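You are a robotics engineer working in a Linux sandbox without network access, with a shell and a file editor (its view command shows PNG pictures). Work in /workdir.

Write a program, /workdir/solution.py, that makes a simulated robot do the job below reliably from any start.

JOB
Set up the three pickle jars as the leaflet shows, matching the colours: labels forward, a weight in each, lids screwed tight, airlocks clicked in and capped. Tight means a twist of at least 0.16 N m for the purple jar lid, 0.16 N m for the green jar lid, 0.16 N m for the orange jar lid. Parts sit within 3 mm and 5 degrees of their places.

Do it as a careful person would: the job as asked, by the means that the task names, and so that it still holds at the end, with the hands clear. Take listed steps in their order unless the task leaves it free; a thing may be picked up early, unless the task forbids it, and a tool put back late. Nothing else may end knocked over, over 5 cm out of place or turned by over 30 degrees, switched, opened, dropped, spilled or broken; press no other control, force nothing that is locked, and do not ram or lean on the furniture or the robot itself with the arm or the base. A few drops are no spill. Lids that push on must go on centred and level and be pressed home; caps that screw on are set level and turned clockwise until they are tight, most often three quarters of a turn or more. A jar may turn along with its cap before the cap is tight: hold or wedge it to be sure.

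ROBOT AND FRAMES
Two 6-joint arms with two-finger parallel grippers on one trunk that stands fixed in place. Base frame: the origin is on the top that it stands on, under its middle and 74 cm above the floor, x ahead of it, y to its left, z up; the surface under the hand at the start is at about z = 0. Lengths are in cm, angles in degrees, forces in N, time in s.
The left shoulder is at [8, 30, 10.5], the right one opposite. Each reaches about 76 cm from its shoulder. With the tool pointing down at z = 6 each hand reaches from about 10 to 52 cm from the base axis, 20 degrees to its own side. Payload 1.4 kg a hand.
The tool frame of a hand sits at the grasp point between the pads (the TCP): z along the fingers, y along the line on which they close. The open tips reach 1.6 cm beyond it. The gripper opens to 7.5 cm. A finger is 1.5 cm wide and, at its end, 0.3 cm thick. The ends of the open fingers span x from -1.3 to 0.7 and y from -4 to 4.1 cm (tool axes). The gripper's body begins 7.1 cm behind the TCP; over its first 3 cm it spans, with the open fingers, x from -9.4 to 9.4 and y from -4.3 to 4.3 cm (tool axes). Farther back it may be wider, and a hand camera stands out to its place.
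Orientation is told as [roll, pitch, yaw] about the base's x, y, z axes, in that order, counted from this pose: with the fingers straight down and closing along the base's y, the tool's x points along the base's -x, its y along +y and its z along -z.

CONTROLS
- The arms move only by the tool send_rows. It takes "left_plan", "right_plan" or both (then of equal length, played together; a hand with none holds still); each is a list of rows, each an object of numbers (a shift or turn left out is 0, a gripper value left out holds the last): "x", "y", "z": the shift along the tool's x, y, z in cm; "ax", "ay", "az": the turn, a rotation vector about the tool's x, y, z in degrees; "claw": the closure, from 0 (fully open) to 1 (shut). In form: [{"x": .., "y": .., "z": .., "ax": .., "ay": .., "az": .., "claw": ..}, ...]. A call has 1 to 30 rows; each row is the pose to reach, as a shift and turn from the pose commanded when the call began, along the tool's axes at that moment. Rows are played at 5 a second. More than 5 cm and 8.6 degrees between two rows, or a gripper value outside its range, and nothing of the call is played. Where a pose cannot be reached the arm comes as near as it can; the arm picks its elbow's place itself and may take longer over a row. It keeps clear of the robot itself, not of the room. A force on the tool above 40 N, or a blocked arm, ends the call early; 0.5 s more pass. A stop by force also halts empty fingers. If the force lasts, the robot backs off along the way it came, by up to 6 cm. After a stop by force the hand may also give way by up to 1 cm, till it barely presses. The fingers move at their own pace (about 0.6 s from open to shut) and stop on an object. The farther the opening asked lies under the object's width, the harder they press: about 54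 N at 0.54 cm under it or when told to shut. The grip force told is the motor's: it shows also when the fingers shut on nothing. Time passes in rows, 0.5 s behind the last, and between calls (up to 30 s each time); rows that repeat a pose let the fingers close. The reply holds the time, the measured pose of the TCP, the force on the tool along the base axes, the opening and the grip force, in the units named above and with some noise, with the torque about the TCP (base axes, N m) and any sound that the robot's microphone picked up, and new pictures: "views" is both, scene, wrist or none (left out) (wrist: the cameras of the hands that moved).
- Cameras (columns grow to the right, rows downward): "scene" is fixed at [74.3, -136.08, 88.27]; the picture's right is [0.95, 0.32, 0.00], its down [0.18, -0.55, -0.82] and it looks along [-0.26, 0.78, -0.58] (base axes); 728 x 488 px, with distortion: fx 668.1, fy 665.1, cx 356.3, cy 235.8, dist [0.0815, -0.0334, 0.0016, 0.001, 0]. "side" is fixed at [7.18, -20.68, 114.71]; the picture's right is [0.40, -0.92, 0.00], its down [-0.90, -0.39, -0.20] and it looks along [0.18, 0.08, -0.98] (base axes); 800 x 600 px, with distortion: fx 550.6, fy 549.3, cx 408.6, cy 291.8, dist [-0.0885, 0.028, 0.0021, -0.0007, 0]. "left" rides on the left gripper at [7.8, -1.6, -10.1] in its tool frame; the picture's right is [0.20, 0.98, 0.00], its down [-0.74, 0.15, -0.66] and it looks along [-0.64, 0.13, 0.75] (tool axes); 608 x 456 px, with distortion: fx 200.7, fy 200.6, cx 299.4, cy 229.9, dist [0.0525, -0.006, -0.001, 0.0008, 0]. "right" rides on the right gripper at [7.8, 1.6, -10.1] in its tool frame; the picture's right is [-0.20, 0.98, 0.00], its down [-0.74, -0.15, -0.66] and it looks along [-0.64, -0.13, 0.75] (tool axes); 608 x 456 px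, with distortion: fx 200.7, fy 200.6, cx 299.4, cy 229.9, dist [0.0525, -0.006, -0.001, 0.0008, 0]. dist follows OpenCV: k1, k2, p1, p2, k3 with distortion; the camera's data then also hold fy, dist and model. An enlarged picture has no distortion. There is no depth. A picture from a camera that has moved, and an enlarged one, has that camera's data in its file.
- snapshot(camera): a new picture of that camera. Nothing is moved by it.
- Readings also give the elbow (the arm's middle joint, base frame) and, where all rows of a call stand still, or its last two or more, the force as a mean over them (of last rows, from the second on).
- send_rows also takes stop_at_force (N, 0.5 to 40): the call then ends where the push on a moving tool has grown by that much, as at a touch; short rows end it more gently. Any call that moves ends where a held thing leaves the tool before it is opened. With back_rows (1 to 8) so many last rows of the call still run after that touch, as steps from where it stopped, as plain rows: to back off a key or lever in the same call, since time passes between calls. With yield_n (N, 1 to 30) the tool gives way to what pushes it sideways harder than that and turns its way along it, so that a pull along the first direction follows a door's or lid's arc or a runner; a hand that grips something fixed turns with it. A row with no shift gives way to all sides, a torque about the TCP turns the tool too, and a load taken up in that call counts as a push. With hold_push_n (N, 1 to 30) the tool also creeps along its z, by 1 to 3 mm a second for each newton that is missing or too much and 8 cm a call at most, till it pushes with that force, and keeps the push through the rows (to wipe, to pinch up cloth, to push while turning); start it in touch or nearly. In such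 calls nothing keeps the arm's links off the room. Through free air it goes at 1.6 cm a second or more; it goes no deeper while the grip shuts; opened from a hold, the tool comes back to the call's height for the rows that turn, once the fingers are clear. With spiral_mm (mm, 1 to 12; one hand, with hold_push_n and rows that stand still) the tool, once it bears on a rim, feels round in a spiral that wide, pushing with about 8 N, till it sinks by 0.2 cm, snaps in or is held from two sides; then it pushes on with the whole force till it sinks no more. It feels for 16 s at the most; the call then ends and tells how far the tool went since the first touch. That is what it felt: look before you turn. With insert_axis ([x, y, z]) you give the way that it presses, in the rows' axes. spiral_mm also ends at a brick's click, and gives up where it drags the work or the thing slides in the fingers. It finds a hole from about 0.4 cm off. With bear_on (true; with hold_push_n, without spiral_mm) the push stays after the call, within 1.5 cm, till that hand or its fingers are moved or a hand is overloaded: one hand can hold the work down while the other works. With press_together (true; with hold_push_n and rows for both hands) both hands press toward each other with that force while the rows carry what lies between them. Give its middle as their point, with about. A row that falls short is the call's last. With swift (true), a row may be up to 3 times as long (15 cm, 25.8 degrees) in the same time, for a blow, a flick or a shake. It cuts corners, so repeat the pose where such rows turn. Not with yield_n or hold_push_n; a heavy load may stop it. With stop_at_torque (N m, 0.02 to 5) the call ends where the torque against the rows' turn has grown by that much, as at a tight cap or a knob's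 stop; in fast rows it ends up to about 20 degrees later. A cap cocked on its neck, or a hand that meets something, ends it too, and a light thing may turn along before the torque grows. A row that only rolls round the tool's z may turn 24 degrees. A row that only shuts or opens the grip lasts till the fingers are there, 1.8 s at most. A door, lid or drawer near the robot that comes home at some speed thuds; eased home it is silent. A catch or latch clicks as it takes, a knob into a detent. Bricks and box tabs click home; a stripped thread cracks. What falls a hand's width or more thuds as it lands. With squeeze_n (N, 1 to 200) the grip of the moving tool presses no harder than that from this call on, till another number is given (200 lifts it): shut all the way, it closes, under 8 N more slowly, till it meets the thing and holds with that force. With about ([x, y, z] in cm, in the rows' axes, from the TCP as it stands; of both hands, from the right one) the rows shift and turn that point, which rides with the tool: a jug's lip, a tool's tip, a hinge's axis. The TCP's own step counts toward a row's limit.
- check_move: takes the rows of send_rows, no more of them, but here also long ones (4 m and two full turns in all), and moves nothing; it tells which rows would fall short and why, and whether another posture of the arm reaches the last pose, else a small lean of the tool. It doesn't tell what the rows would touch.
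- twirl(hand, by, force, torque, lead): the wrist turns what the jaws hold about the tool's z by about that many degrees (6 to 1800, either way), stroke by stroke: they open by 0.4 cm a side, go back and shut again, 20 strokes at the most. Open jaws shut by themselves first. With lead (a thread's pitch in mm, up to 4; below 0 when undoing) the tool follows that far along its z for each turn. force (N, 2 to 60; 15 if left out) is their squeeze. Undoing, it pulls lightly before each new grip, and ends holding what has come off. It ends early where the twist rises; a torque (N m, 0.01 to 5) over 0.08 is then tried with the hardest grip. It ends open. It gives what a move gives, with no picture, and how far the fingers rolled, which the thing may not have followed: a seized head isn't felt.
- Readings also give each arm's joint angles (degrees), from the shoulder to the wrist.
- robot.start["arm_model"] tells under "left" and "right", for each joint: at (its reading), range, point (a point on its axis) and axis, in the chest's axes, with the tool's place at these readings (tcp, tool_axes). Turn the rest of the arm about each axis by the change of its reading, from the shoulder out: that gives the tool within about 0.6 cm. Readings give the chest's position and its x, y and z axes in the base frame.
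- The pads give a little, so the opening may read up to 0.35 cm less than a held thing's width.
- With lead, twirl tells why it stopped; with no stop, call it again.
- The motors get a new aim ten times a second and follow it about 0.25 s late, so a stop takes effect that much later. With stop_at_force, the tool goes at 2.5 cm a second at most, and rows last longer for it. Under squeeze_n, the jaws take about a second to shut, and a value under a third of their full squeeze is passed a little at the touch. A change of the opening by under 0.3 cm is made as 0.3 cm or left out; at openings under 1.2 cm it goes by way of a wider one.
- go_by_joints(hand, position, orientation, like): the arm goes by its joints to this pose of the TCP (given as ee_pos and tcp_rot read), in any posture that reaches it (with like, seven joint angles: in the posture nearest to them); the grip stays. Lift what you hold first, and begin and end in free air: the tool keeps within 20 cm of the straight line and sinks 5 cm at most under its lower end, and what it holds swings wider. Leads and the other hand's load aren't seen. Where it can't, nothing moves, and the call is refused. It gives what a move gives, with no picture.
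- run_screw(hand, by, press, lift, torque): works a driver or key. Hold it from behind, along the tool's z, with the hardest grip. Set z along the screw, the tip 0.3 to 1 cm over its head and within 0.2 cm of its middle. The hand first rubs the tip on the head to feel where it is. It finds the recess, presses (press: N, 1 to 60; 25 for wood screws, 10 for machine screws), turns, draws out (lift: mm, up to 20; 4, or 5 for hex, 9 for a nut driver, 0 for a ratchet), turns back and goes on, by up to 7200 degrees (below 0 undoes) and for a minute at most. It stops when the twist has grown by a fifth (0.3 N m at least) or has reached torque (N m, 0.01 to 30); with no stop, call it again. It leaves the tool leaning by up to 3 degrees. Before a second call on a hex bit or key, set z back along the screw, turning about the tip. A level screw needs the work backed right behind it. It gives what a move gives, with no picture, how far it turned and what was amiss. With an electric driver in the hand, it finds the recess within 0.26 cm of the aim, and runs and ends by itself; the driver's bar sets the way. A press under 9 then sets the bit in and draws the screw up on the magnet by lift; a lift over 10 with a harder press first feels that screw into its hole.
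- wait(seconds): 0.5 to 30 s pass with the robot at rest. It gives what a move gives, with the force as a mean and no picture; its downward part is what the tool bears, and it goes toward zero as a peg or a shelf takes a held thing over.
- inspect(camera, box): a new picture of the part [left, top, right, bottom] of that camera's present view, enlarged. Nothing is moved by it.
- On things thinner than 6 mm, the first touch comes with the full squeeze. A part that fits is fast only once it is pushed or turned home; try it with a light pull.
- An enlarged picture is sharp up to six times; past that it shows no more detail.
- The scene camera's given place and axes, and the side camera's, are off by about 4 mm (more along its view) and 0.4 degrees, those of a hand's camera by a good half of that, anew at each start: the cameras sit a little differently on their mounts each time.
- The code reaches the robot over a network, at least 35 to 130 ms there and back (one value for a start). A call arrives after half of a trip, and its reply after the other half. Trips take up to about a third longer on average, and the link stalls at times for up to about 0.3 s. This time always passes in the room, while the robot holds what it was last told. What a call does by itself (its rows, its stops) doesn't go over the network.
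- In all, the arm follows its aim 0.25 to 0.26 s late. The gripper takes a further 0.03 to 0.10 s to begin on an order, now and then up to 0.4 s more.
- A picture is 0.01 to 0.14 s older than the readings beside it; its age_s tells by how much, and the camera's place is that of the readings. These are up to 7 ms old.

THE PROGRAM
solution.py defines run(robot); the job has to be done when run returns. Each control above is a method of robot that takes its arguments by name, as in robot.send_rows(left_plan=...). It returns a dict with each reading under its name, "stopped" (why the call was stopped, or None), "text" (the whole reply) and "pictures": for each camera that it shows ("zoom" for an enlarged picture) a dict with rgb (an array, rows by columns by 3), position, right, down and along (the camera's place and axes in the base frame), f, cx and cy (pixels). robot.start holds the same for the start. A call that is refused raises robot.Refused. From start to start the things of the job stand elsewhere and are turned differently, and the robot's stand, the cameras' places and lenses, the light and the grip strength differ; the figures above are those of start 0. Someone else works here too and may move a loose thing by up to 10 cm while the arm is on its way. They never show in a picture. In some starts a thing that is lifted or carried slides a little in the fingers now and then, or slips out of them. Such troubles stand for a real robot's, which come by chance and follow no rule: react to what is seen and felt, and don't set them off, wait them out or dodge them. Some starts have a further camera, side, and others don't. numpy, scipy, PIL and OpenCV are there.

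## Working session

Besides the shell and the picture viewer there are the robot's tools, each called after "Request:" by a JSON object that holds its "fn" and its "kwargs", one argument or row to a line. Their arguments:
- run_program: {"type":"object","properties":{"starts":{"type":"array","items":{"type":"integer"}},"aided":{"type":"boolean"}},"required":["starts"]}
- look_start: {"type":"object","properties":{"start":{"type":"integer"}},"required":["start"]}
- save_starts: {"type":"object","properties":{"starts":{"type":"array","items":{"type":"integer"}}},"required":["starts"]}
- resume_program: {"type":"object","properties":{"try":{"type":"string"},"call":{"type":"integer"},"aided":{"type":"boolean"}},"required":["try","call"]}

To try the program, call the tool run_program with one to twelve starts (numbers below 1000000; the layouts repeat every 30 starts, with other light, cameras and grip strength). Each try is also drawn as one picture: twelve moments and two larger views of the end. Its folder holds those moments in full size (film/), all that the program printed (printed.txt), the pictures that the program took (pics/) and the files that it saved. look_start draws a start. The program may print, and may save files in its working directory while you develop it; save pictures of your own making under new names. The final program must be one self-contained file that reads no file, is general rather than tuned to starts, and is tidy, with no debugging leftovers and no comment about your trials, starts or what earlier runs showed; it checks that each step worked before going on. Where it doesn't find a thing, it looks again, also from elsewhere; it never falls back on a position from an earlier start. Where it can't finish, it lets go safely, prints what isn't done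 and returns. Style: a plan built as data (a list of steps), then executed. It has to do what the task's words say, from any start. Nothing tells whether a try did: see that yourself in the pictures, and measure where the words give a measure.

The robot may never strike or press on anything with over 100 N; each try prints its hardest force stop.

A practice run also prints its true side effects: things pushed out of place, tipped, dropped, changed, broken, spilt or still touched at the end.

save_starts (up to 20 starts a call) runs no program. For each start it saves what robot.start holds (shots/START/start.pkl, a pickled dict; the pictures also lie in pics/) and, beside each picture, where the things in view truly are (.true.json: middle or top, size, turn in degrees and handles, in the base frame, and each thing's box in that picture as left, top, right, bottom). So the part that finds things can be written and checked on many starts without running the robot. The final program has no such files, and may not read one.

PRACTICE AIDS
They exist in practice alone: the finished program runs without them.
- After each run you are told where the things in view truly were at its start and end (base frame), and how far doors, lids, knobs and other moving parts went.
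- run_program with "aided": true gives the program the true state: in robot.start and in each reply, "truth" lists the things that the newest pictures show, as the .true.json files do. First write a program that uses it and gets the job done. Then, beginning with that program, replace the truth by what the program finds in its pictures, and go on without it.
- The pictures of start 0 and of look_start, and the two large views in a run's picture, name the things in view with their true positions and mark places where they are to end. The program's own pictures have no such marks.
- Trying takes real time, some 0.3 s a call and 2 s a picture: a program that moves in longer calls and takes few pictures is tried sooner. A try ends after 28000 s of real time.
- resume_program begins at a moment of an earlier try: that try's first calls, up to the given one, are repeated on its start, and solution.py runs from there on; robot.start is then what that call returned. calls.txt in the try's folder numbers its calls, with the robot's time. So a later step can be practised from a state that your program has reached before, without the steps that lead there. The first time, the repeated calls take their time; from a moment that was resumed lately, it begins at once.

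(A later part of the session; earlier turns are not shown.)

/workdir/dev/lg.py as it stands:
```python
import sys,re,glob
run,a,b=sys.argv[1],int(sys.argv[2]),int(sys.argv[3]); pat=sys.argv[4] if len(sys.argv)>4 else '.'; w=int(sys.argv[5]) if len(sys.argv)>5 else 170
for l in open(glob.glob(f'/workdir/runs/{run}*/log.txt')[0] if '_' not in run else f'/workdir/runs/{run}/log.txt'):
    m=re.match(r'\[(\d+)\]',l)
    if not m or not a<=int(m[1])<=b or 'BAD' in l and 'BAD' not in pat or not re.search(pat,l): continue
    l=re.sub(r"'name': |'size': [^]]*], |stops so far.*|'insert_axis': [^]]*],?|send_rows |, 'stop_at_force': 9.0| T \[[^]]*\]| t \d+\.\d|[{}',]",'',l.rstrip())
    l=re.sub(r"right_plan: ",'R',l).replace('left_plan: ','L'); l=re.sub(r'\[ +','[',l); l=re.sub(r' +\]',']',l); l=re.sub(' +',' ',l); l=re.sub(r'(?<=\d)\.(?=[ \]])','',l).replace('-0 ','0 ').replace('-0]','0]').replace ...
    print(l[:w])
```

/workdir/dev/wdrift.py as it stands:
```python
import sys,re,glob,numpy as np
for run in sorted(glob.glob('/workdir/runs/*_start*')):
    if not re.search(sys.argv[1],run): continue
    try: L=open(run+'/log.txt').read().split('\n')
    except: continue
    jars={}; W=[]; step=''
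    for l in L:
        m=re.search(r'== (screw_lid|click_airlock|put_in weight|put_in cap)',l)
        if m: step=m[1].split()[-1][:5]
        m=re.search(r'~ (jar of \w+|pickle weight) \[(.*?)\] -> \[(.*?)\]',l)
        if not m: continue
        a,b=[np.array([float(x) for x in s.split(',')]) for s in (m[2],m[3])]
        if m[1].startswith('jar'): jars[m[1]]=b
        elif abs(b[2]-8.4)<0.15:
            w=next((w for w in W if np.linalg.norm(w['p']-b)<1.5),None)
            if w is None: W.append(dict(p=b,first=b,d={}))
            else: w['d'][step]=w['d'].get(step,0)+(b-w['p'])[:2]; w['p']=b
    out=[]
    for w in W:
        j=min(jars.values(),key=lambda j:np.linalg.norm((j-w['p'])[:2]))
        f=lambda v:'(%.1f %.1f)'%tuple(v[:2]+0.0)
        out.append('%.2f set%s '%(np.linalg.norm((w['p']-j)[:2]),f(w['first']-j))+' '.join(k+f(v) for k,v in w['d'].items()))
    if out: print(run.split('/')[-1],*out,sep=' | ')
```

```bash
cd /workdir; ls -d runs/035*; python dev/wdrift.py 035; for s in 5 8 11 12 19 24; do echo == $s; grep -E "OFF|SINK" runs/035_start$s/log.txt | cut -c1-150; done
```

```text
runs/035_start11
runs/035_start12
runs/035_start19
runs/035_start24
runs/035_start5
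runs/035_start8
035_start11 | 0.10 set(0.1 0.1) click(0.0 -0.1) | 0.10 set(0.0 0.3) weigh(0.0 -0.2) screw(0.1 0.0) click(-0.1 0.0) | 0.14 set(-0.1 0.1) weigh(-0.1 0.0) screw(0.1 0.1) cap(0.0 -0.1)
035_start12 | 0.22 set(0.1 -0.2) screw(0.1 0.1) | 0.10 set(0.1 -0.2) weigh(-0.2 0.2) screw(0.0 0.1) click(0.0 -0.1) | 0.14 set(0.1 0.0) weigh(-0.2 -0.2) screw(0.0 0.2) click(0.1 -0.1) cap(-0.1 0.0)
035_start19 | 0.14 set(0.0 -0.1) screw(0.1 0.2) | 0.10 set(0.0 0.0) screw(0.0 0.1) | 0.22 set(0.1 0.0) weigh(-0.1 -0.2) screw(0.1 0.4)
035_start24 | 0.22 set(0.0 0.1) weigh(-0.2 0.0) screw(0.1 0.1) click(-0.1 -0.1) | 0.14 set(0.1 -0.2) weigh(0.0 0.0) screw(0.0 0.1) | 0.10 set(0.0 0.0) weigh(-0.1 -0.1) screw(0.0 0.1)
035_start5 | 0.00 set(-0.2 -0.1) screw(0.2 0.1) | 0.14 set(0.1 0.0) screw(0.0 0.1) | 0.14 set(0.0 0.0) screw(0.0 0.1) cap(0.1 -0.2)
035_start8 | 0.00 set(0.1 0.0) weigh(-0.2 -0.1) screw(0.1 0.2) click(0.0 -0.1) | 0.00 set(-0.1 0.0) screw(0.1 0.0) | 0.14 set(0.0 -0.1) screw(0.0 0.0) cap(-0.1 0.0)
== 5
[301] SINK orange jar True [ 0.03  0.07 -0.1 ]
[365] SINK green jar True [ 0.12  0.08 -0.1 ]
[424] SINK purple jar True [ 0.05  0.13 -0.02]
[461] SINK weight True [-0.1   0.03 -0.09]
[465] OFF [ 0. -0.] true [-0.2 -0.1]
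[492] SINK weight True [-0.   -0.06 -0.02]
[496] OFF [0.01 0.08] true [0.1 0.1]
[527] SINK weight True [ 0.07  0.05 -0.08]
[531] OFF [0.03 0.01] true [0. 0.]
[562] SINK orange lid True [ 0.35  0.02 -0.21]
[649] SINK green lid True [ 0.09 -0.14 -0.11]
[731] SINK purple lid True [-0.04  0.12 -0.08]
[822] SINK orange airlock True [ 0.09 -0.03  0.26]
[875] SINK green airlock True [ 0.04 -0.01  0.27]
[926] SINK purple airlock True [0.02 0.08 0.29]
[965] SINK purple airlock True [0.01 0.03 0.25]
[1019] SINK cap True [ 0.16  0.01 -0.07]
[1050] SINK cap True [ 0.01 -0.   -0.02]
[1082] SINK cap True [ 0.08  0.   -0.  ]
== 8
[203] SINK purple jar True [ 0.1  -0.01 -0.13]
[241] SINK green jar True [ 0.13  0.02 -0.05]
[301] SINK orange jar True [ 0.15 -0.06 -0.08]
[337] SINK weight True [-0.06 -0.07 -0.1 ]
[341] OFF [0.31 0.24] true [0. 0.]
[358] SINK weight True [ 0.08 -0.    0.16]
[362] OFF [-0.2  -0.17] true [-0.1 -0.1]
[374] SINK weight True [-0.11 -0.09 -0.03]
[378] OFF [-0.11 -0.08] true [-0.1  0. ]
[389] SINK weight True [-0.09 -0.08 -0.04]
[425] SINK weight True [-0.02  0.   -0.05]
[429] OFF [-0.03 -0.03] true [-0.1  0. ]
[460] SINK weight True [ 0.1   0.02 -0.12]
[464] OFF [ 0.04 -0.09] true [ 0.  -0.1]
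[491] SINK purple lid False [0.01 0.07 0.4 ]
[508] SINK purple lid False [ 0.15 -0.09  0.38]
[528] SINK purple lid False [-0.   -0.11  0.44]
[544] SINK purple lid False [ 0.02 -0.14  0.36]
[563] SINK purple lid False [-0.   -0.02  0.45]
[584] SINK purple lid False [-0.03  0.01  0.47]
[601] SINK purple lid False [-0.06 -0.02  0.46]
[620] SINK purple lid False [0.04 0.08 0.43]
[664] SINK purple lid True [-0.01  0.   -0.17]
[753] SINK green lid True [-0.06 -0.03 -0.07]
[839] SINK orange lid True [-0.03 -0.01 -0.12]
[927] SINK purple airlock True [-0.06  0.01  0.18]
[978] SINK green airlock True [-0.02 -0.07  0.15]
[1026] SINK orange airlock True [0.05 0.02 0.22]
[1088] SINK cap True [-0.   -0.02  0.04]
[1120] SINK cap True [ 0.11 -0.01 -0.08]
[1168] SINK cap True [-0.01  0.07 -0.03]
== 11
[330] SINK purple jar True [ 0.21  0.05 -0.  ]
[390] SINK green jar True [-0.   -0.18 -0.23]
[472] SINK orange jar True [ 0.17 -0.04 -0.1 ]
[511] SINK weight True [ 0.17 -0.18  0.17]
[516] OFF [-0.03  0.  ] true [0.1 0. ]
[546] SINK weight True [ 0.02 -0.02  0.06]
[550] OFF [-0.04  0.18] true [0.  0.2]
[561] SINK weight True [-0.13 -0.11 -0.15]
[565] OFF [-0.05  0.05] true [0. 0.]
[597] SINK weight True [ 0.02 -0.01 -0.1 ]
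[601] OFF [-0.07 -0.12] true [ 0.  -0.1]
[613] SINK weight True [-0.13  0.01 -0.15]
[617] OFF [-0.17 -0.07] true [-0.2  0. ]
[638] SINK weight True [-0.07  0.01 -0.14]
[642] OFF [-0.14 -0.01] true [-0.2  0. ]
[662] SINK weight True [-0.09  0.03 -0.1 ]
[699] SINK purple lid True [ 0.18  0.03 -0.27]
[821] SINK green lid True [ 0.03  0.01 -0.18]
[913] SINK orange lid True [-0.06 -0.17 -0.07]
[1021] SINK purple airlock False [0.09 0.04 0.38]
[1039] SINK purple airlock True [-0.02  0.06  0.28]
[1134] SINK green airlock True [-0.01 -0.09  0.19]
[1182] SINK orange airlock True [ 0.01 -0.    0.22]
[1233] SINK cap True [0.35 0.1  0.07]
[1260] SINK cap True [ 0.16 -0.06 -0.05]
[1321] SINK cap True [-0.    0.14 -0.1 ]
== 12
[223] SINK orange jar True [ 0.06  0.04 -0.07]
[260] SINK green jar True [ 0.03  0.1  -0.06]
[291] SINK purple jar True [ 0.1   0.05 -0.04]
[327] SINK weight True [ 0.01 -0.01 -0.  ]
[331] OFF [ 0. -0.] true [ 0.1 -0.1]
[366] SINK weight True [-0.05 -0.05 -0.05]
[370] OFF [ 0.11 -0.15] true [ 0.1 -0.2]
[382] SINK weight True [-0.16 -0.07 -0.08]
[386] OFF [-0.1  -0.01] true [-0.1  0. ]
[414] SINK weight True [ 0.11  0.1  -0.13]
[418] OFF [ 0.09 -0.1 ] true [ 0.1 -0.1]
[439] SINK weight True [ 0.18  0.12 -0.19]
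[443] OFF [0.39 0.28] true [0.3 0.2]
[455] SINK weight True [-0.06 -0.03 -0.17]
[459] OFF [0.22 0.02] true [ 0.  -0.1]
[481] SINK weight True [ 0.13  0.1  -0.14]
[515] SINK orange lid False [0.13 0.04 0.49]
[530] SINK orange lid True [ 0.01 -0.   -0.11]
[621] SINK green lid False [0.13 0.06 0.41]
[633] SINK green lid True [-0.04  0.08 -0.13]
[721] SINK purple lid True [ 0.09  0.03 -0.12]
[806] SINK orange airlock True [0.04 0.1  0.25]
[854] SINK green airlock True [0.04 0.   0.26]
[922] SINK purple airlock True [ 0.07 -0.01  0.22]
[977] SINK cap True [ 0.07 -0.03 -0.06]
[1016] SINK cap True [ 0.04 -0.01  0.02]
[1054] SINK cap True [0.07 0.06 0.1 ]
== 19
[203] SINK orange jar True [ 0.06  0.19 -0.04]
[267] SINK purple jar True [0.01 0.06 0.01]
[349] SINK green jar True [ 0.07  0.12 -0.02]
[381] SINK weight True [ 0.07  0.06 -0.11]
[385] OFF [ 0.01 -0.01] true [ 0.  -0.1]
[417] SINK weight True [ 0.03 -0.01 -0.03]
[421] OFF [-0.03  0.12] true [-0.1  0.1]
[451] SINK weight True [ 0.04 -0.01 -0.06]
[455] OFF [0.2  0.19] true [0.1 0.1]
[465] SINK weight True [-0.1  -0.   -0.06]
[469] OFF [-0.13 -0.14] true [-0.1 -0.1]
[479] SINK weight True [-0.14 -0.07 -0.06]
[483] OFF [-0.07 -0.11] true [ 0.  -0.1]
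[521] SINK orange lid True [ 0.38  0.17 -0.07]
[606] SINK purple lid True [-0.02  0.08  0.05]
[687] SINK green lid True [ 0.01  0.05 -0.1 ]
[772] SINK orange airlock True [0.04 0.08 0.28]
[820] SINK purple airlock True [-0.   -0.03  0.29]
[900] SINK green airlock True [ 0.03 -0.01  0.18]
[954] SINK cap True [ 0.14  0.07 -0.13]
[987] SINK cap True [-0.05  0.04  0.08]
[1019] SINK cap True [0.08 0.05 0.01]
== 24
[161] SINK orange jar True [ 0.08  0.03 -0.1 ]
[241] SINK green jar True [ 0.12  0.03 -0.13]
[269] SINK purple jar True [0.11 0.03 0.03]
[301] SINK weight True [-0.06 -0.02 -0.06]
[305] OFF [0.5  0.14] true [0.1 0.1]
[321] SINK weight True [ 0.05 -0.06  0.44]
[326] OFF [-0.35 -0.03] true [-0.3  0. ]
[347] SINK weight True [0.28 0.11 0.44]
[352] OFF [-0.28  0.06] true [-0.3  0.1]
[366] SINK weight True [-0.16 -0.   -0.02]
[395] SINK weight True [ 0.03 -0.03 -0.12]
[399] OFF [ 0.1  -0.13] true [ 0.1 -0.1]
[410] SINK weight True [-0.19 -0.11 -0.22]
[414] OFF [-0.03 -0.13] true [ 0.  -0.1]
[433] SINK weight True [-0.12 -0.08 -0.03]
[437] OFF [ 0.05 -0.1 ] true [ 0.1 -0.1]
[470] SINK weight True [-0.08  0.    0.08]
[474] OFF [-0.07  0.14] true [-0.1  0.1]
[484] SINK weight True [-0.05 -0.09 -0.1 ]
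[488] OFF [-0.1   0.02] true [-0.1  0. ]
[517] SINK orange lid True [ 0.18  0.03 -0.18]
[614] SINK green lid True [ 0.03 -0.06 -0.19]
[702] SINK purple lid True [-0.03 -0.04 -0.15]
[797] SINK orange airlock True [-0.   -0.06  0.16]
[851] SINK green airlock True [0.04 0.15 0.26]
[908] SINK purple airlock True [ 0.08 -0.01  0.28]
[961] SINK cap True [ 0.14  0.11 -0.07]
[992] SINK cap True [ 0.06 -0.02 -0.02]
[1026] SINK cap True [0.02 0.12 0.  ]
```

View /workdir/runs/035_start8/film.png

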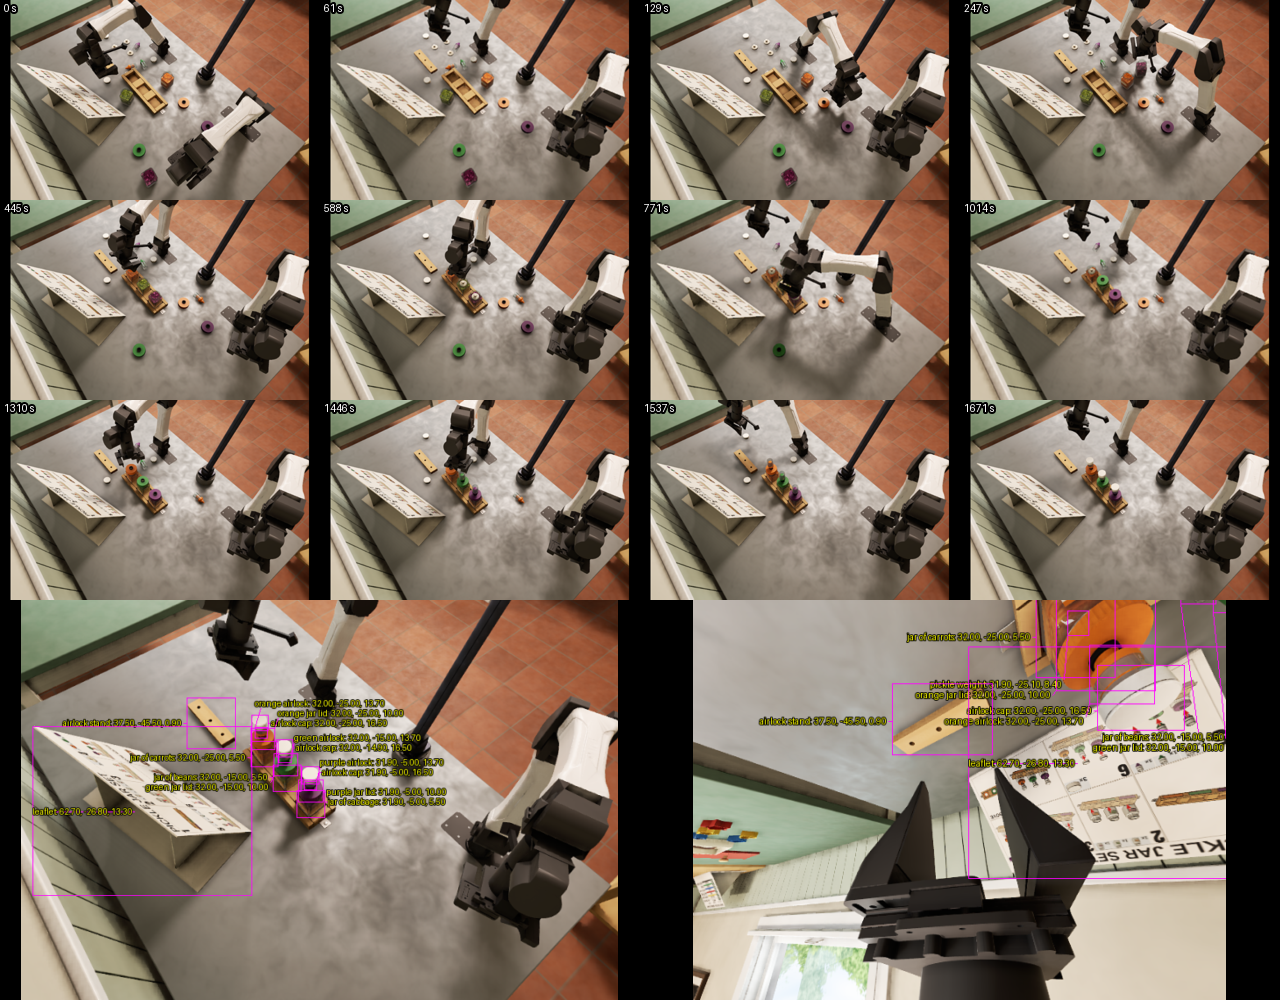

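```bash
cd /workdir/dev; python lg.py 035_start8 470 535 . 230 | head -90
```

```text
[470] L18 pos [19.82 21.84 6.11] F [1.6 0.0 0.4] w 7.5 0.1
[471] m purple lid ok q 0.69 vis 1.00 moved [-0.1 0.3 -0.1 0 -0.1 0] at [20.44 21.29 1.11] lean 0.1 err [0.04 -0.21 -0.09] tilt 0 yaw -166.0 -100 left
[472] L1 pos [20.12 21.99 6.07] F [-0.3 -0.9 -0.7] w 7.5 0.0
[473] m purple lid ok q 0.67 vis 1.00 moved [-0.1 0 -0.1 0 -0.1 0] at [20.47 21.36 1.13] lean 0.1 err [0.07 -0.14 -0.07] tilt 0 yaw -166.0 -100 left
[474] L7 pos [20.29 22.17 2.68] F [0.1 -0.4 0.9] w 7.5 0.1
[475] L2 pos [20.23 22.1 2.21] F [0.3 -0.1 0.4] w 7.5 0.1
[476] L5 squeeze_n: 40 pos [20.23 21.95 2.22] F [0.33 0.33 0.32] w 5.72 37.2
[477] L4 pos [20.28 21.94 5.13] F [0.4 -0.6 -0.4] w 5.72 37.1
[478] held purple lid ok q 0.63 vis 0.90 moved [0.1 0 0 -0.2 -0.3 0] at [20.47 21.26 4.04] lean 0.5 err [0.07 -0.24 -0.06] tilt 0 yaw -165.0 -100 left
[479] L22 pos [32.0 -4.37 14.4] F [2.1 -2.0 0.8] w 5.72 36.8
[480] held purple lid ok q 0.64 vis 0.91 moved [0 0 -0.1 -0.4 2.3 0.1] at [32.11 -4.96 13.06] lean 3.0 err [0.11 -0.06 -0.04] tilt 3 yaw -116.0 -50 left
[481] sight_rack rack ok q 0.52 vis 0.39 moved [0.1 0.4 0.1 0.5 -0.1 0.1] at [32.44 -15.23 1.3] lean 0.5 left
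[482] L2 pos [32.13 -4.56 13.52] F [1.9 -2.6 1.2] w 5.72 37.0
[483] held purple lid ok q 0.64 vis 0.91 moved [0 0 0 0.1 0 0] at [32.35 -5.13 12.2] lean 0.2 err [0.15 -0.13 -0.1] tilt 1 yaw -115.0 -50 left
[484] sight_rack rack ok q 0.55 vis 0.42 moved [0 0.3 0.1 0.4 -0.1 0] at [32.42 -15.13 1.28] lean 0.4 left
[485] held purple lid ok q 0.64 vis 0.92 moved [0 0 0 0 0 -0.1] at [32.36 -5.09 12.2] lean 0.3 err [0.16 -0.09 -0.1] tilt 1 yaw -115.0 -50 left
[486] L1 pos [32.19 -4.56 13.19] F [2.2 -2.9 1.6] w 5.72 36.8
[487] L1 pos [32.21 -4.54 13.09] F [0.7 -2.3 1.0] w 5.72 36.9
[488] L1 pos [32.26 -4.63 13.22] F [-2.2 1.6 -1.2] w 5.72 37.5
[489] L3 squeeze_n: 6.0 pos [32.38 -4.7 13.38] F [-1.58 2.25 -1.49] w 5.76 8.5
[490] L2 pos [32.27 -4.53 12.59] F [0.9 -1.8 5.0] w 5.76 8.6
[491] L6 hold_push_n: 3 pos [32.27 -4.54 12.59] F [1.5 -1.54 4.15] w 5.76 8.6
[491] SINK purple lid False [0.01 0.07 0.4]
[492] L2 pos [32.34 -4.61 14.05] F [-1.6 2.8 -0.9] w 5.76 8.2
[493] held purple lid ok q 0.65 vis 0.91 moved [0 0 0 -0.3 0.2 0.1] at [32.55 -5.15 12.76] lean 0.3 err [0.15 -0.05 -0.14] tilt 1 yaw -116.0 -51 left
[494] sight_rack rack ok q 0.57 vis 0.41 moved [-0.1 0.2 0 0.2 0 0.1] at [32.38 -15.03 1.2] lean 0.2 left
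[495] L2 pos [32.19 -4.54 13.51] F [0.2 0.8 0.1] w 5.76 8.6
[496] L1 pos [32.16 -4.5 13.17] F [1.8 -1.9 0.2] w 5.76 9.0
[497] L1 pos [32.2 -4.58 13.22] F [2.3 -2.3 1.2] w 5.76 9.1
[498] held purple lid ok q 0.66 vis 0.92 moved [0.1 0 0 0.1 -0.1 -0.3] at [32.44 -5.12 11.93] lean 0.2 err [0.14 -0.12 -0.07] tilt 1 yaw -116.0 -51 left
[499] sight_rack rack ok q 0.57 vis 0.40 moved [0 0.2 0.1 0.3 -0.1 0] at [32.41 -15.09 1.27] lean 0.3 left
[500] held purple lid ok q 0.66 vis 0.92 moved [0 0 0 0 0 0.1] at [32.45 -5.1 11.92] lean 0.0 err [0.15 -0.1 -0.08] tilt 1 yaw -116.0 -50 left
[501] L1 pos [32.17 -4.58 13.17] F [2.0 -1.9 0.1] w 5.76 8.9
[502] L1 pos [32.19 -4.54 13.14] F [1.4 -2.9 0.6] w 5.76 8.5
[503] L1 pos [32.23 -4.55 13.16] F [-0.5 0.9 -0.5] w 5.76 8.5
[504] L1 pos [32.25 -4.61 13.0] F [1.5 -1.8 1.5] w 5.76 8.5
[505] L3 squeeze_n: 6.0 pos [32.24 -4.6 13.0] F [1.77 -2.37 0.55] w 5.76 8.2
[506] L1 pos [32.31 -4.57 12.76] F [-0.7 1.6 0.0] w 5.76 8.6
[507] L1 pos [32.37 -4.69 12.58] F [-2.6 3.5 -0.2] w 5.76 9.0
[508] L6 hold_push_n: 3 pos [32.42 -4.7 12.53] F [-0.55 0.92 3.03] w 5.76 9.0
[508] SINK purple lid False [0.15 -0.09 0.38]
[509] L2 pos [32.43 -4.77 13.81] F [-2.2 3.4 -1.6] w 5.76 8.7
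[510] held purple lid ok q 0.66 vis 0.92 moved [0 0 0 -0.3 1 0.1] at [32.68 -5.27 12.56] lean 0.4 err [0.18 0.03 -0.14] tilt 1 yaw -116.0 -50 left
[511] sight_rack rack ok q 0.60 vis 0.38 moved [-0.1 0.2 0 0.2 0 0.1] at [32.42 -14.99 1.2] lean 0.2 left
[512] L1 pos [32.41 -4.5 13.29] F [1.8 -2.7 0.9] w 5.76 9.1
[513] held purple lid ok q 0.65 vis 0.92 moved [0.1 0.1 0 0.1 -0.2 0] at [32.71 -4.96 12.01] lean 0.8 err [0.31 0.14 -0.09] tilt 1 yaw -116.0 -50 left
[514] sight_rack rack ok q 0.59 vis 0.38 moved [-0.1 0.3 0.1 0.4 0 0.3] at [32.59 -14.95 1.25] lean 0.4 left
[515] L1 pos [32.48 -4.48 13.3] F [2.8 -3.1 1.2] w 5.76 8.6
[516] L1 pos [32.53 -4.48 13.3] F [2.0 -1.9 1.5] w 5.76 9.0
[517] L1 pos [32.53 -4.48 13.29] F [1.5 -2.0 0.2] w 5.76 8.2
[518] L1 pos [32.61 -4.62 13.49] F [-1.1 3.4 -1.1] w 5.76 8.9
[519] L1 pos [32.78 -4.56 13.47] F [-1.7 3.0 -1.5] w 5.76 8.5
[520] L1 pos [32.78 -4.53 13.46] F [-1.7 1.0 0.0] w 5.76 8.3
[521] L1 pos [32.67 -4.52 13.41] F [-0.1 -0.1 0.5] w 5.76 9.0
[522] held purple lid ok q 0.65 vis 0.91 moved [0.1 0 0.1 0 0 0.1] at [32.99 -4.97 12.21] lean 0.3 err [0.29 0.13 -0.09] tilt 1 yaw -116.0 -50 left
[523] L1 pos [32.44 -4.28 12.9] F [0.1 -1.2 0.8] w 5.76 8.1
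[524] L1 pos [32.59 -4.41 12.96] F [2.3 -2.4 0.0] w 5.76 9.2
[525] L1 pos [32.61 -4.53 12.92] F [0.8 -1.4 -0.4] w 5.76 8.7
[526] L3 squeeze_n: 6.0 pos [32.61 -4.53 12.93] F [1.12 -1.55 0.15] w 5.76 8.6
[527] L1 pos [32.65 -4.58 12.59] F [1.7 -2.6 2.3] w 5.76 8.8
[528] L6 hold_push_n: 3 pos [32.64 -4.6 12.54] F [0.99 -0.94 3.36] w 5.76 8.8
[528] SINK purple lid False [0 -0.11 0.44]
[529] L2 pos [32.71 -4.78 13.99] F [0.3 -1.0 -0.1] w 5.76 8.6
[530] held purple lid ok q 0.65 vis 0.92 moved [0.1 0 0 0.2 0.5 0] at [33.01 -5.26 12.74] lean 0.6 err [0.21 -0.06 -0.16] tilt 1 yaw -116.0 -50 left
[531] sight_rack rack ok q 0.58 vis 0.39 moved [0 0 0 0.1 0 0] at [32.32 -14.99 1.18] lean 0.1 left
[532] L2 pos [32.04 -4.31 13.08] F [1.5 -2.7 1.0] w 5.76 9.0
[533] L1 pos [32.04 -4.41 13.25] F [2.0 -2.5 1.4] w 5.76 8.7
[534] held purple lid ok q 0.64 vis 0.92 moved [0.1 0 0 0.1 0 0] at [32.32 -4.93 11.98] lean 0.3 err [0.12 -0.03 -0.12] tilt 1 yaw -116.0 -50 left
[535] sight_rack rack ok q 0.56 vis 0.40 moved [0 0.1 0.1 0.1 -0.1 0] at [32.36 -15.06 1.25] lean 0.2 left
```

```bash
cd /workdir/dev; python lg.py 035_start19 88 112 . 230 | head -50; echo ......; python lg.py 035_start19 484 500 . 260 | head -40; echo ......; python lg.py 035_start19 838 860 . 230 | head -50
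```

```text
[88] sight_rack rack ok q 0.68 vis 0.70 moved [0.1 -0.1 0.1 -0.2 -0.2 0] at [33.49 -8.86 1.29] lean 0.3 right
[89] CHECKPOINT 00_89
[89] cpu 78
[89] == lay_out
[91] m weight ok q 0.78 vis 1.00 moved [0 0.3 -0.1 0 0 0] at [34.11 -45.78 1.14] lean 0.0 err [0.11 0.22 -0.06] tilt 0 yaw -119.0 0 side
[92] == pick purple airlock@[38.63 -24.59 1.51] Move(right cost 14.2 final to [26.32 -42.9 1.48] tilts [39.01 15])
[93] R19 pos [38.16 -24.67 7.76] F [-0.2 0.9 0.9] w 7.49 0.1
[94] m purple airlock ok q 0.56 vis 1.00 moved [-0.3 -0.1 -0.1 -1.5 -3 0.4] at [38.84 -24.63 1.08] lean 91.3 err [0.44 -0.03 -0.42] tilt 90 yaw 115.0 112 right
[95] R1 pos [38.33 -24.62 7.29] F [1.9 0.3 0.7] w 7.49 0.1
[96] m purple airlock ok q 0.48 vis 1.00 moved [-0.4 -0.1 0 -0.8 -0.6 3.4] at [38.98 -24.54 1.06] lean 91.5 err [0.58 0.06 -0.44] tilt 90 yaw 115.0 111 right
[97] R8 pos [38.61 -24.56 4.19] F [-2.9 -1.4 3.4] w 7.49 0.1 STOP stopped in row 8 (right hand): the force on the tool changed by as much as was asked; the commanded pose now lies on the rows line as far along as the tool got stop
[98] R2 pos [38.6 -24.53 4.23] F [-2.4 -1.4 3.5] w 7.49 0.2 STOP stopped in row 2 (right hand): the force on the tool changed by as much as was asked; the commanded pose now lies on the rows line as far along as the tool got stopp
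[99] R2 pos [38.6 -24.54 4.21] F [-2.1 -2.8 2.8] w 7.49 0.1 STOP stopped in row 2 (right hand): the force on the tool changed by as much as was asked; the commanded pose now lies on the rows line as far along as the tool got stopp
[99] !! pick the right hand is held back
[99] !! lay_out the right hand is held back
[99] == recover
[100] wait seconds: 0.5 pos [38.62 -24.56 4.24] F [-1.81 -0.78 0.3] w 7.49 0.0
[101] wait seconds: 0.5 pos [38.62 -24.56 4.24] F [-1.58 -0.8 -0.31] w 7.49 0.1
[102] R7 pos [38.55 -24.48 13.28] F [0.4 -0.2 -1.6] w 7.49 0.1
[102] == search
[102] == set_upright
[102] == lay_out
[104] == get_at purple airlock@[38.98 -24.54 1.51] arr(456 4 4) arr(456 1)
[104] == drag purple airlock@[38.98 -24.54 1.51] Drag(right cost 6.3 gain [-1.59 -0.61 0] tilt 50)
[105] R2 squeeze_n: 40 pos [38.55 -24.55 13.38] F [0.26 -0.07 -0.13] w 0.0 30.0
[106] R30 pos [39.63 -23.18 7.33] F [0.4 0.1 1.9] w 0.0 30.4
[107] m purple airlock ok q 0.47 vis 0.98 moved [0 -0.4 0.3 2.7 3.5 -0.4] at [38.32 -24.48 1.5] lean 89.2 err [-0.08 0.12 0] tilt 90 yaw 115.0 115 right
[108] R6 pos [38.65 -23.21 4.83] F [-0.4 -0.4 -0.7] w 0.0 30.4
[109] R6 hold_push_n: 2 pos [38.93 -23.11 4.33] F [-0.05 -0.31 2.2] w 0.0 29.7
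[110] R11 hold_push_n: 2 pos [36.78 -22.81 4.53] F [3.3 -0.9 2.4] w 0.0 29.8
[111] R4 pos [35.91 -22.68 7.14] F [1.4 0.1 -1.8] w 0.0 29.6
[112] R2 pos [36.65 -22.62 8.51] F [0.8 0.0 -0.5] w 0.0 29.4
......
[484] m weight ok q 0.78 vis 1.00 moved [0.1 -0.1 -0.1 -0.8 0.1 0] at [33.41 -9.31 8.34] lean 0.8 err [0.21 0.09 -0.06] tilt 0 yaw -55.0 -45 right
[484] CHECKPOINT 08_484
[484] cpu 191
[484] == screw_lid orange
[484] == put_in lid orange
[486] == pick orange lid@[7.19 14.39 1.2] Move(right cost 4.3 final to [40.49 -16.29 10.7] tilts [29.97 30])
[487] R2 pos [33.09 -8.57 14.75] F [0.57 0.25 -0.22] w 7.49 0.0
[488] R24 pos [6.61 15.61 7.15] F [-0.1 0.5 0.9] w 7.49 0.2
[489] R1 pos [6.61 15.6 7.14] F [-1.0 0.5 0.9] w 7.49 0.0 right hand out of reach approached as far as the arm can: row 1 (row 1: the arm would meet the robots body; short by 0.4 cm and 1.0 degrees)
[489] !! pick the right arm did not get there: a pose is out of reach
[489] !! put_in the right arm did not get there: a pose is out of reach
[489] !! screw_lid the right arm did not get there: a pose is out of reach
[489] == recover
[490] wait seconds: 0.5 pos [6.62 15.6 7.13] F [0.08 0.41 0.79] w 7.49 0.1
[491] wait seconds: 0.5 pos [6.61 15.59 7.12] F [-0.3 -0.12 0.82] w 7.49 0.1
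[492] R5 pos [6.63 15.46 12.82] F [0.2 1.4 -1.0] w 7.49 0.0
[492] == search
[492] == set_upright
[492] == screw_lid orange
[492] == put_in lid orange
[493] == pick orange lid@[7.19 14.39 1.2] Move(right cost 4.6 final to [40.49 -16.29 10.7] tilts [24.97 25])
[494] R7 pos [6.5 15.97 7.42] F [0.5 0.7 1.7] w 7.49 0.1 right hand out of reach approached as far as the arm can: row 7 (row 7: the arm would meet the robots body; short by 0.5 cm and 2.0 degrees)
[494] !! pick the right arm did not get there: a pose is out of reach
[494] !! put_in the right arm did not get there: a pose is out of reach
[494] !! screw_lid the right arm did not get there: a pose is out of reach
[494] == recover
[495] wait seconds: 0.5 pos [6.5 15.96 7.41] F [0.03 0.47 0.19] w 7.49 0.0
[496] wait seconds: 0.5 pos [6.49 15.96 7.4] F [-0.11 0.33 0.45] w 7.49 0.1
[497] R4 pos [6.56 15.81 13.04] F [-1.1 -4.8 -1.6] w 7.49 0.0
[497] == search
[497] == set_upright
[497] == screw_lid orange
[497] == put_in lid orange
[498] == pick orange lid@[7.19 14.39 1.2] Move(right cost 5.1 final to [40.49 -16.29 10.7] tilts [44.98 45])
[499] R18 pos [6.28 15.0 7.01] F [-0.4 -0.1 1.6] w 7.49 0.0
[500] m orange lid ok q 0.81 vis 1.00 moved [0.4 0.1 0.6 0.1 -0.2 0] at [6.97 14.68 1.77] lean 0.2 err [0.27 0.38 0.57] tilt 0 yaw 114.0 110 right
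......
[838] R3 pos [25.56 -1.51 17.34] F [-0.28 0.39 19.32] w 2.91 49.6
[839] R3 pos [25.53 -1.63 17.1] F [1.09 1.7 19.46] w 2.91 50.4 heard: snap
[840] R13 pos [25.84 -1.36 17.59] F [-0.6 -1.0 0.1] w 2.91 49.8
[841] R3 squeeze_n: 1 pos [25.83 -1.37 17.58] F [-0.51 -0.23 0.31] w 2.94 5.1
[842] R2 pos [25.84 -1.36 17.63] F [-0.83 -0.94 -1.49] w 4.55 0.0
[843] R4 pos [25.82 -1.37 20.55] F [-1.4 -1.9 -2.4] w 4.55 0.0
[843] CHECKPOINT 13_843
[843] cpu 232
[843] == click_airlock green
[843] == put_in airlock green
[844] ~ purple airlock [26.1 -2.1 13.8] -> [26.1 -2.1 13.7] yaw -174.0 -174.0 tilt 0
[844] == pick green airlock@[39.78 -4.63 1.52] Move(right cost 7.8 final to [33.45 -9.2 11.7] tilts [6.02 89])
[845] R28 pos [39.89 -4.64 7.26] F [3.9 2.4 0.1] w 4.55 0.0
[846] m green airlock ok q 0.56 vis 1.00 moved [-0.2 0.5 -0.2 0.3 -0.7 1.3] at [39.28 -4.78 1.37] lean 89.2 err [-0.02 0.02 -0.13] tilt 90 yaw -139.0 -49 right
[847] R1 pos [39.63 -4.72 7.15] F [4.6 2.2 0.1] w 4.55 0.0
[848] m green airlock ok q 0.54 vis 1.00 moved [-0.1 -0.1 0 0 -0.1 1.4] at [39.31 -4.72 1.42] lean 89.3 err [0.01 0.08 -0.08] tilt 90 yaw -139.0 -49 right
[849] R8 pos [39.7 -4.76 5.89] F [-2.4 -1.6 1.2] w 4.55 0.1 STOP stopped in row 6 (right hand): the force on the tool changed by as much as was asked; the commanded pose now lies on the rows line as far along as the tool got stopp
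[850] R6 pos [39.71 -4.73 5.9] F [-3.7 -1.4 -0.3] w 4.55 0.0 STOP stopped in row 2 (right hand): the force on the tool changed by as much as was asked; the commanded pose now lies on the rows line as far along as the tool got stop
[851] R6 pos [39.7 -4.72 5.95] F [-3.6 -3.0 -1.5] w 4.55 0.0 STOP stopped in row 2 (right hand): the force on the tool changed by as much as was asked; the commanded pose now lies on the rows line as far along as the tool got stop
[851] !! pick the right hand is held back
[851] !! put_in the right hand is held back
[851] !! click_airlock the right hand is held back
[851] == recover
[852] wait seconds: 0.5 pos [39.71 -4.7 5.94] F [0.68 1.34 2.04] w 4.52 0.0
[853] wait seconds: 0.5 pos [39.7 -4.7 5.94] F [1.44 2.03 2.6] w 4.55 0.1
[854] R10 pos [46.77 -0.43 20.14] F [2.8 1.4 1.6] w 4.55 0.0
[854] == search
[854] == set_upright
[854] == click_airlock green
[854] == put_in airlock green
[856] == pick green airlock@[39.31 -4.72 1.52] Move(right cost 18.3 via to [17.1 -26.32 1.48] tilts [0.75 0])
[857] R2 pos [46.31 -0.65 19.76] F [3.07 1.58 1.41] w 7.49 0.0
[858] R17 pos [38.58 -4.2 7.28] F [2.0 0.9 0.4] w 7.49 0.1
[859] R1 pos [39.2 -3.87 7.33] F [-3.1 -3.1 -0.7] w 7.49 0.1
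[860] m green airlock ok q 0.58 vis 0.52 moved [-0.2 0 0 0.3 -0.4 0] at [39.36 -4.74 1.27] lean 89.6 err [0.06 0.06 -0.23] tilt 90 yaw -139.0 -49 right
```

```bash
cd /workdir/dev; python lg.py 035_start5 905 975 . 230 | head -100
```

```text
[905] R8 pos [67.54 -24.26 2.57] F [2.5 -0.2 0.5] w 4.52 0.2
[906] R1 pos [67.48 -24.3 2.0] F [4.0 -0.1 1.1] w 4.52 0.1
[907] R5 squeeze_n: 40 pos [67.59 -24.28 2.24] F [1.55 -0.29 1.56] w 2.91 37.4
[908] R4 pos [67.57 -24.2 4.69] F [-1.0 0.4 -1.4] w 2.91 37.5
[909] R1 pos [67.6 -24.23 5.28] F [-0.7 -0.4 -1.3] w 2.91 36.9
[910] held purple airlock ok q 0.50 vis 0.76 moved [-0.1 0 0 0 -0.4 -0.1] at [68.18 -23.09 4.23] lean 89.6 err [-0.12 0.41 -0.17] tilt 90 yaw 141.0 -127 right
[911] R30 pos [41.03 -14.26 21.56] F [2.7 -0.3 0.6] w 2.91 37.2
[912] R8 pos [36.57 -13.42 17.69] F [1.9 -0.6 0.9] w 2.91 37.2
[913] held purple airlock ok q 0.56 vis 0.76 moved [0.1 0 0.1 -0.2 -0.1 0] at [36.64 -13.05 16.74] lean 0.5 err [-0.06 -0.15 0.04] tilt 1 yaw -94.0 -13 right
[914] sight_rack rack ok q 0.81 vis 0.31 moved [-0.1 0 0 -0.1 0.2 0.2] at [43.71 -19.89 1.22] lean 0.2 right
[915] m purple lid ok q 0.49 vis 0.34 moved [0 0 -0.3 -0.2 -0.1 0] at [36.65 -12.95 9.72] lean 0.2 err [-0.15 -0.15 -0.28] tilt 0 yaw 165.0 -44 right
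[916] R4 pos [36.45 -13.26 15.94] F [1.7 -1.0 0.3] w 2.91 37.9
[917] R1 pos [36.58 -13.26 15.92] F [-1.9 0.6 -0.7] w 2.91 36.9
[918] held purple airlock ok q 0.55 vis 0.75 moved [0 0 0 0 0 0] at [36.63 -12.91 14.96] lean 0.2 err [-0.07 -0.11 0.06] tilt 1 yaw -94.0 -60 right
[919] sight_rack rack ok q 0.83 vis 0.31 moved [-0.2 0 0 0 0.3 0.3] at [43.7 -19.84 1.2] lean 0.3 right
[920] m purple lid ok q 0.48 vis 0.34 moved [-0.1 0 -0.3 -0.1 0.4 0] at [36.64 -12.9 9.69] lean 0.4 err [-0.16 -0.1 -0.31] tilt 0 yaw 165.0 -44 right
[921] held purple airlock ok q 0.54 vis 0.76 moved [0 0 0 0.1 0 0.1] at [36.65 -12.92 14.93] lean 0.0 err [-0.05 -0.12 0.03] tilt 1 yaw -94.0 -104 right
[922] R1 pos [36.62 -13.27 15.72] F [-0.1 0.6 -0.6] w 2.91 37.1
[923] R1 pos [36.61 -13.27 15.71] F [-0.6 -0.1 0.5] w 2.91 36.6
[924] R1 pos [36.66 -13.27 15.53] F [-0.1 0.7 1.0] w 2.91 37.0
[925] R2 pos [36.59 -13.23 14.81] F [2.0 -1.3 3.7] w 2.91 37.1
[926] R1 pos [36.61 -13.22 14.79] F [-2.0 -1.2 2.1] w 2.91 36.8
[926] SINK purple airlock True [0.02 0.08 0.29]
[927] R3 squeeze_n: 1 pos [36.59 -13.1 14.79] F [-0.63 -0.56 1.19] w 2.94 5.3
[928] R2 pos [36.6 -13.11 14.79] F [-1.25 -0.34 -0.23] w 4.52 0.0
[929] R5 pos [36.56 -13.16 19.18] F [-0.1 -0.7 -2.1] w 4.52 0.1
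[930] ~ jar of cabbage [36.8 -12.8 5.5] -> [36.8 -12.7 5.5] yaw -45.0 -45.0 tilt 0
[930] ~ purple jar lid [36.8 -12.8 10.0] -> [36.8 -12.7 10.0] yaw 165.0 165.0 tilt 0
[930] ~ purple airlock [36.7 -12.8 14.9] -> [36.8 -12.7 13.8] yaw -94.0 -94.0 tilt 0
[930] m purple airlock ok q 0.43 vis 1.00 moved [-0.7 0.2 0.1 -0.2 5.3 -0.2] at [36.51 -12.62 13.85] lean 5.4 err [-0.29 0.08 0.05] tilt 0 yaw -94.0 -43 right
[930] !! put_in the purple airlock does not sit right
[930] !! click_airlock the purple airlock does not sit right
[930] == recover
[931] wait seconds: 0.5 pos [36.57 -13.15 19.18] F [-0.19 0.01 -0.82] w 4.52 0.0
[932] wait seconds: 0.5 pos [36.58 -13.15 19.19] F [-0.27 -0.43 -0.86] w 4.52 0.0
[933] R1 pos [36.62 -13.18 19.9] F [-1.8 -0.6 -1.4] w 4.52 0.0
[933] == search
[933] == set_upright
[933] == click_airlock purple
[933] == put_in airlock purple
[934] == pick purple airlock@[36.51 -12.62 13.85] Move(right cost 3.2 final to [36.65 -12.98 11.7] tilts [59.12 61])
[935] R30 pos [36.39 -13.0 19.52] F [1.1 1.2 1.9] w 4.52 0.0
[936] R1 pos [36.44 -12.85 19.7] F [0.9 0.3 -0.6] w 4.52 0.3
[937] m purple airlock ok q 0.48 vis 1.00 moved [-0.5 0.7 -0.2 3.7 -0.3 10.4] at [37.17 -12.84 13.57] lean 2.3 err [0.37 -0.14 -0.23] tilt 0 yaw -94.0 -8 right
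[938] == pick purple airlock@[37.17 -12.84 13.85] Move(right cost 3.2 final to [36.65 -12.98 11.7] tilts [59.08 61])
[939] R1 pos [37.21 -12.82 20.25] F [-0.6 -0.9 0.0] w 4.52 0.1
[940] R1 pos [37.05 -12.99 19.9] F [0.8 0.1 0.6] w 4.52 0.0
[941] m purple airlock ok q 0.46 vis 1.00 moved [0 0.1 -0.4 0.3 -0.5 0.5] at [37.24 -12.93 13.49] lean 2.7 err [0.44 -0.23 -0.31] tilt 0 yaw -94.0 4 right
[942] R1 pos [37.07 -13.11 19.62] F [-1.2 -0.4 -1.1] w 4.52 0.1
[943] m purple airlock ok q 0.47 vis 1.00 moved [0.1 0 -0.1 0.9 2.7 -0.5] at [36.96 -13.01 13.73] lean 0.3 err [0.16 -0.31 -0.07] tilt 0 yaw -94.0 -137 right
[944] R8 pos [36.81 -13.11 15.9] F [0.6 0.1 1.7] w 4.52 0.2
[945] R2 pos [36.81 -13.15 15.29] F [1.7 0.4 0.9] w 4.52 0.1
[946] R5 squeeze_n: 40 pos [36.8 -13.13 15.31] F [0.34 0.49 -0.18] w 2.91 36.1
[947] R3 pos [36.91 -13.15 18.44] F [-0.1 -0.3 -2.1] w 2.91 36.1
[948] held purple airlock ok q 0.46 vis 0.71 moved [0 0 0.1 -0.6 1.5 0] at [37 -13.04 16.96] lean 2.3 err [0.1 -0.34 0.06] tilt 1 yaw -95.0 -135 right
[949] R3 pos [36.77 -13.19 18.1] F [-2.1 0.1 -1.2] w 2.91 36.0
[950] held purple airlock ok q 0.48 vis 0.71 moved [0 0 0 0.2 0.1 0] at [36.66 -13.03 16.66] lean 0.4 err [0.06 -0.33 -0.04] tilt 2 yaw -85.0 170 right
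[951] sight_rack rack NO q 0.88 vis 0.03 moved [0 0 0 0 0 -0.1] at [43.82 -20.02 1.19] lean 0.0 right
[952] m purple lid ok q 0.62 vis 1.00 moved [0.2 0.1 -0.1 -0.2 0.4 0] at [36.89 -12.99 9.91] lean 0.4 err [0.09 -0.29 -0.09] tilt 0 yaw 165.0 -44 right
[953] R4 pos [36.87 -13.3 16.44] F [-0.8 0.2 0.7] w 2.91 35.9
[954] held purple airlock ok q 0.47 vis 0.71 moved [0 0 0 0.2 0.2 -0.1] at [36.73 -13.14 15.05] lean 0.3 err [0.03 -0.34 -0.05] tilt 2 yaw -85.0 54 right
[955] sight_rack rack NO q 0.83 vis 0.06 moved [0 -0.1 0 0.1 0.1 -0.2] at [43.8 -20.02 1.21] lean 0.1 right
[956] m purple lid ok q 0.52 vis 1.00 moved [0.1 0.2 -0.1 -0.1 0.4 0] at [36.91 -12.96 9.92] lean 0.4 err [0.11 -0.26 -0.08] tilt 0 yaw 165.0 -44 right
[957] R1 pos [36.86 -13.26 16.35] F [-0.5 -0.3 -0.8] w 2.89 35.3
[958] R1 pos [36.98 -13.14 16.47] F [1.1 0.0 0.3] w 2.89 35.7
[959] held purple airlock ok q 0.47 vis 0.71 moved [0.1 0 0 0.1 0 0] at [36.84 -12.97 15.05] lean 0.1 err [0.04 -0.27 -0.05] tilt 2 yaw -85.0 133 right
[960] R1 pos [37.06 -13.12 16.49] F [0.7 0.2 0.8] w 2.89 35.8
[961] R1 pos [37.01 -13.03 16.23] F [-0.2 -1.0 -0.6] w 2.89 35.3
[962] R1 pos [37.02 -13.05 16.29] F [0.7 0.7 0.4] w 2.89 35.9
[963] R1 pos [37.03 -13.15 16.18] F [0.7 0.7 1.3] w 2.89 35.8
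[964] R2 pos [36.89 -13.12 15.57] F [1.8 0.2 1.1] w 2.89 34.9
[965] R1 pos [36.97 -13.13 15.4] F [-0.8 0.5 0.4] w 2.89 35.5
[965] SINK purple airlock True [0.01 0.03 0.25]
[966] R3 squeeze_n: 1 pos [36.95 -13.1 15.23] F [0.43 0.62 -0.19] w 2.94 5.4
[967] R2 pos [36.95 -13.1 15.23] F [0.15 0.03 -0.13] w 4.55 0.1
[968] R5 pos [37.0 -13.13 19.68] F [-1.9 -0.3 -1.2] w 4.55 0.1
[969] ~ purple airlock [36.8 -12.7 15.1] -> [36.8 -12.7 13.8] yaw -85.0 -85.0 tilt 0
[969] m purple airlock ok q 0.47 vis 1.00 moved [0.2 0.4 -0.3 -2.5 1.6 0] at [37.24 -12.78 13.52] lean 3.0 err [0.44 -0.08 -0.28] tilt 0 yaw -85.0 14 right
[970] R17 pos [35.88 -13.45 20.26] F [2.1 2.2 1.5] w 4.55 0.1
[971] m purple airlock ok q 0.50 vis 1.00 moved [0.1 0 0.2 0.8 -0.3 1.2] at [36.67 -13.05 13.96] lean 0.9 err [-0.13 -0.35 0.16] tilt 0 yaw -85.0 -158 right
[972] R7 pos [36.88 -12.98 17.42] F [2.4 1.3 2.0] w 4.55 0.0
[973] R1 pos [36.99 -12.96 17.27] F [1.1 0.6 1.2] w 4.55 0.0
[974] R5 squeeze_n: 6.0 pos [37.02 -13.06 17.29] F [-0.28 -0.28 0.5] w 2.91 9.7
[975] R3 squeeze_n: 200 pos [36.93 -12.99 17.21] F [1.16 0.64 1.22] w 2.91 53.1
```

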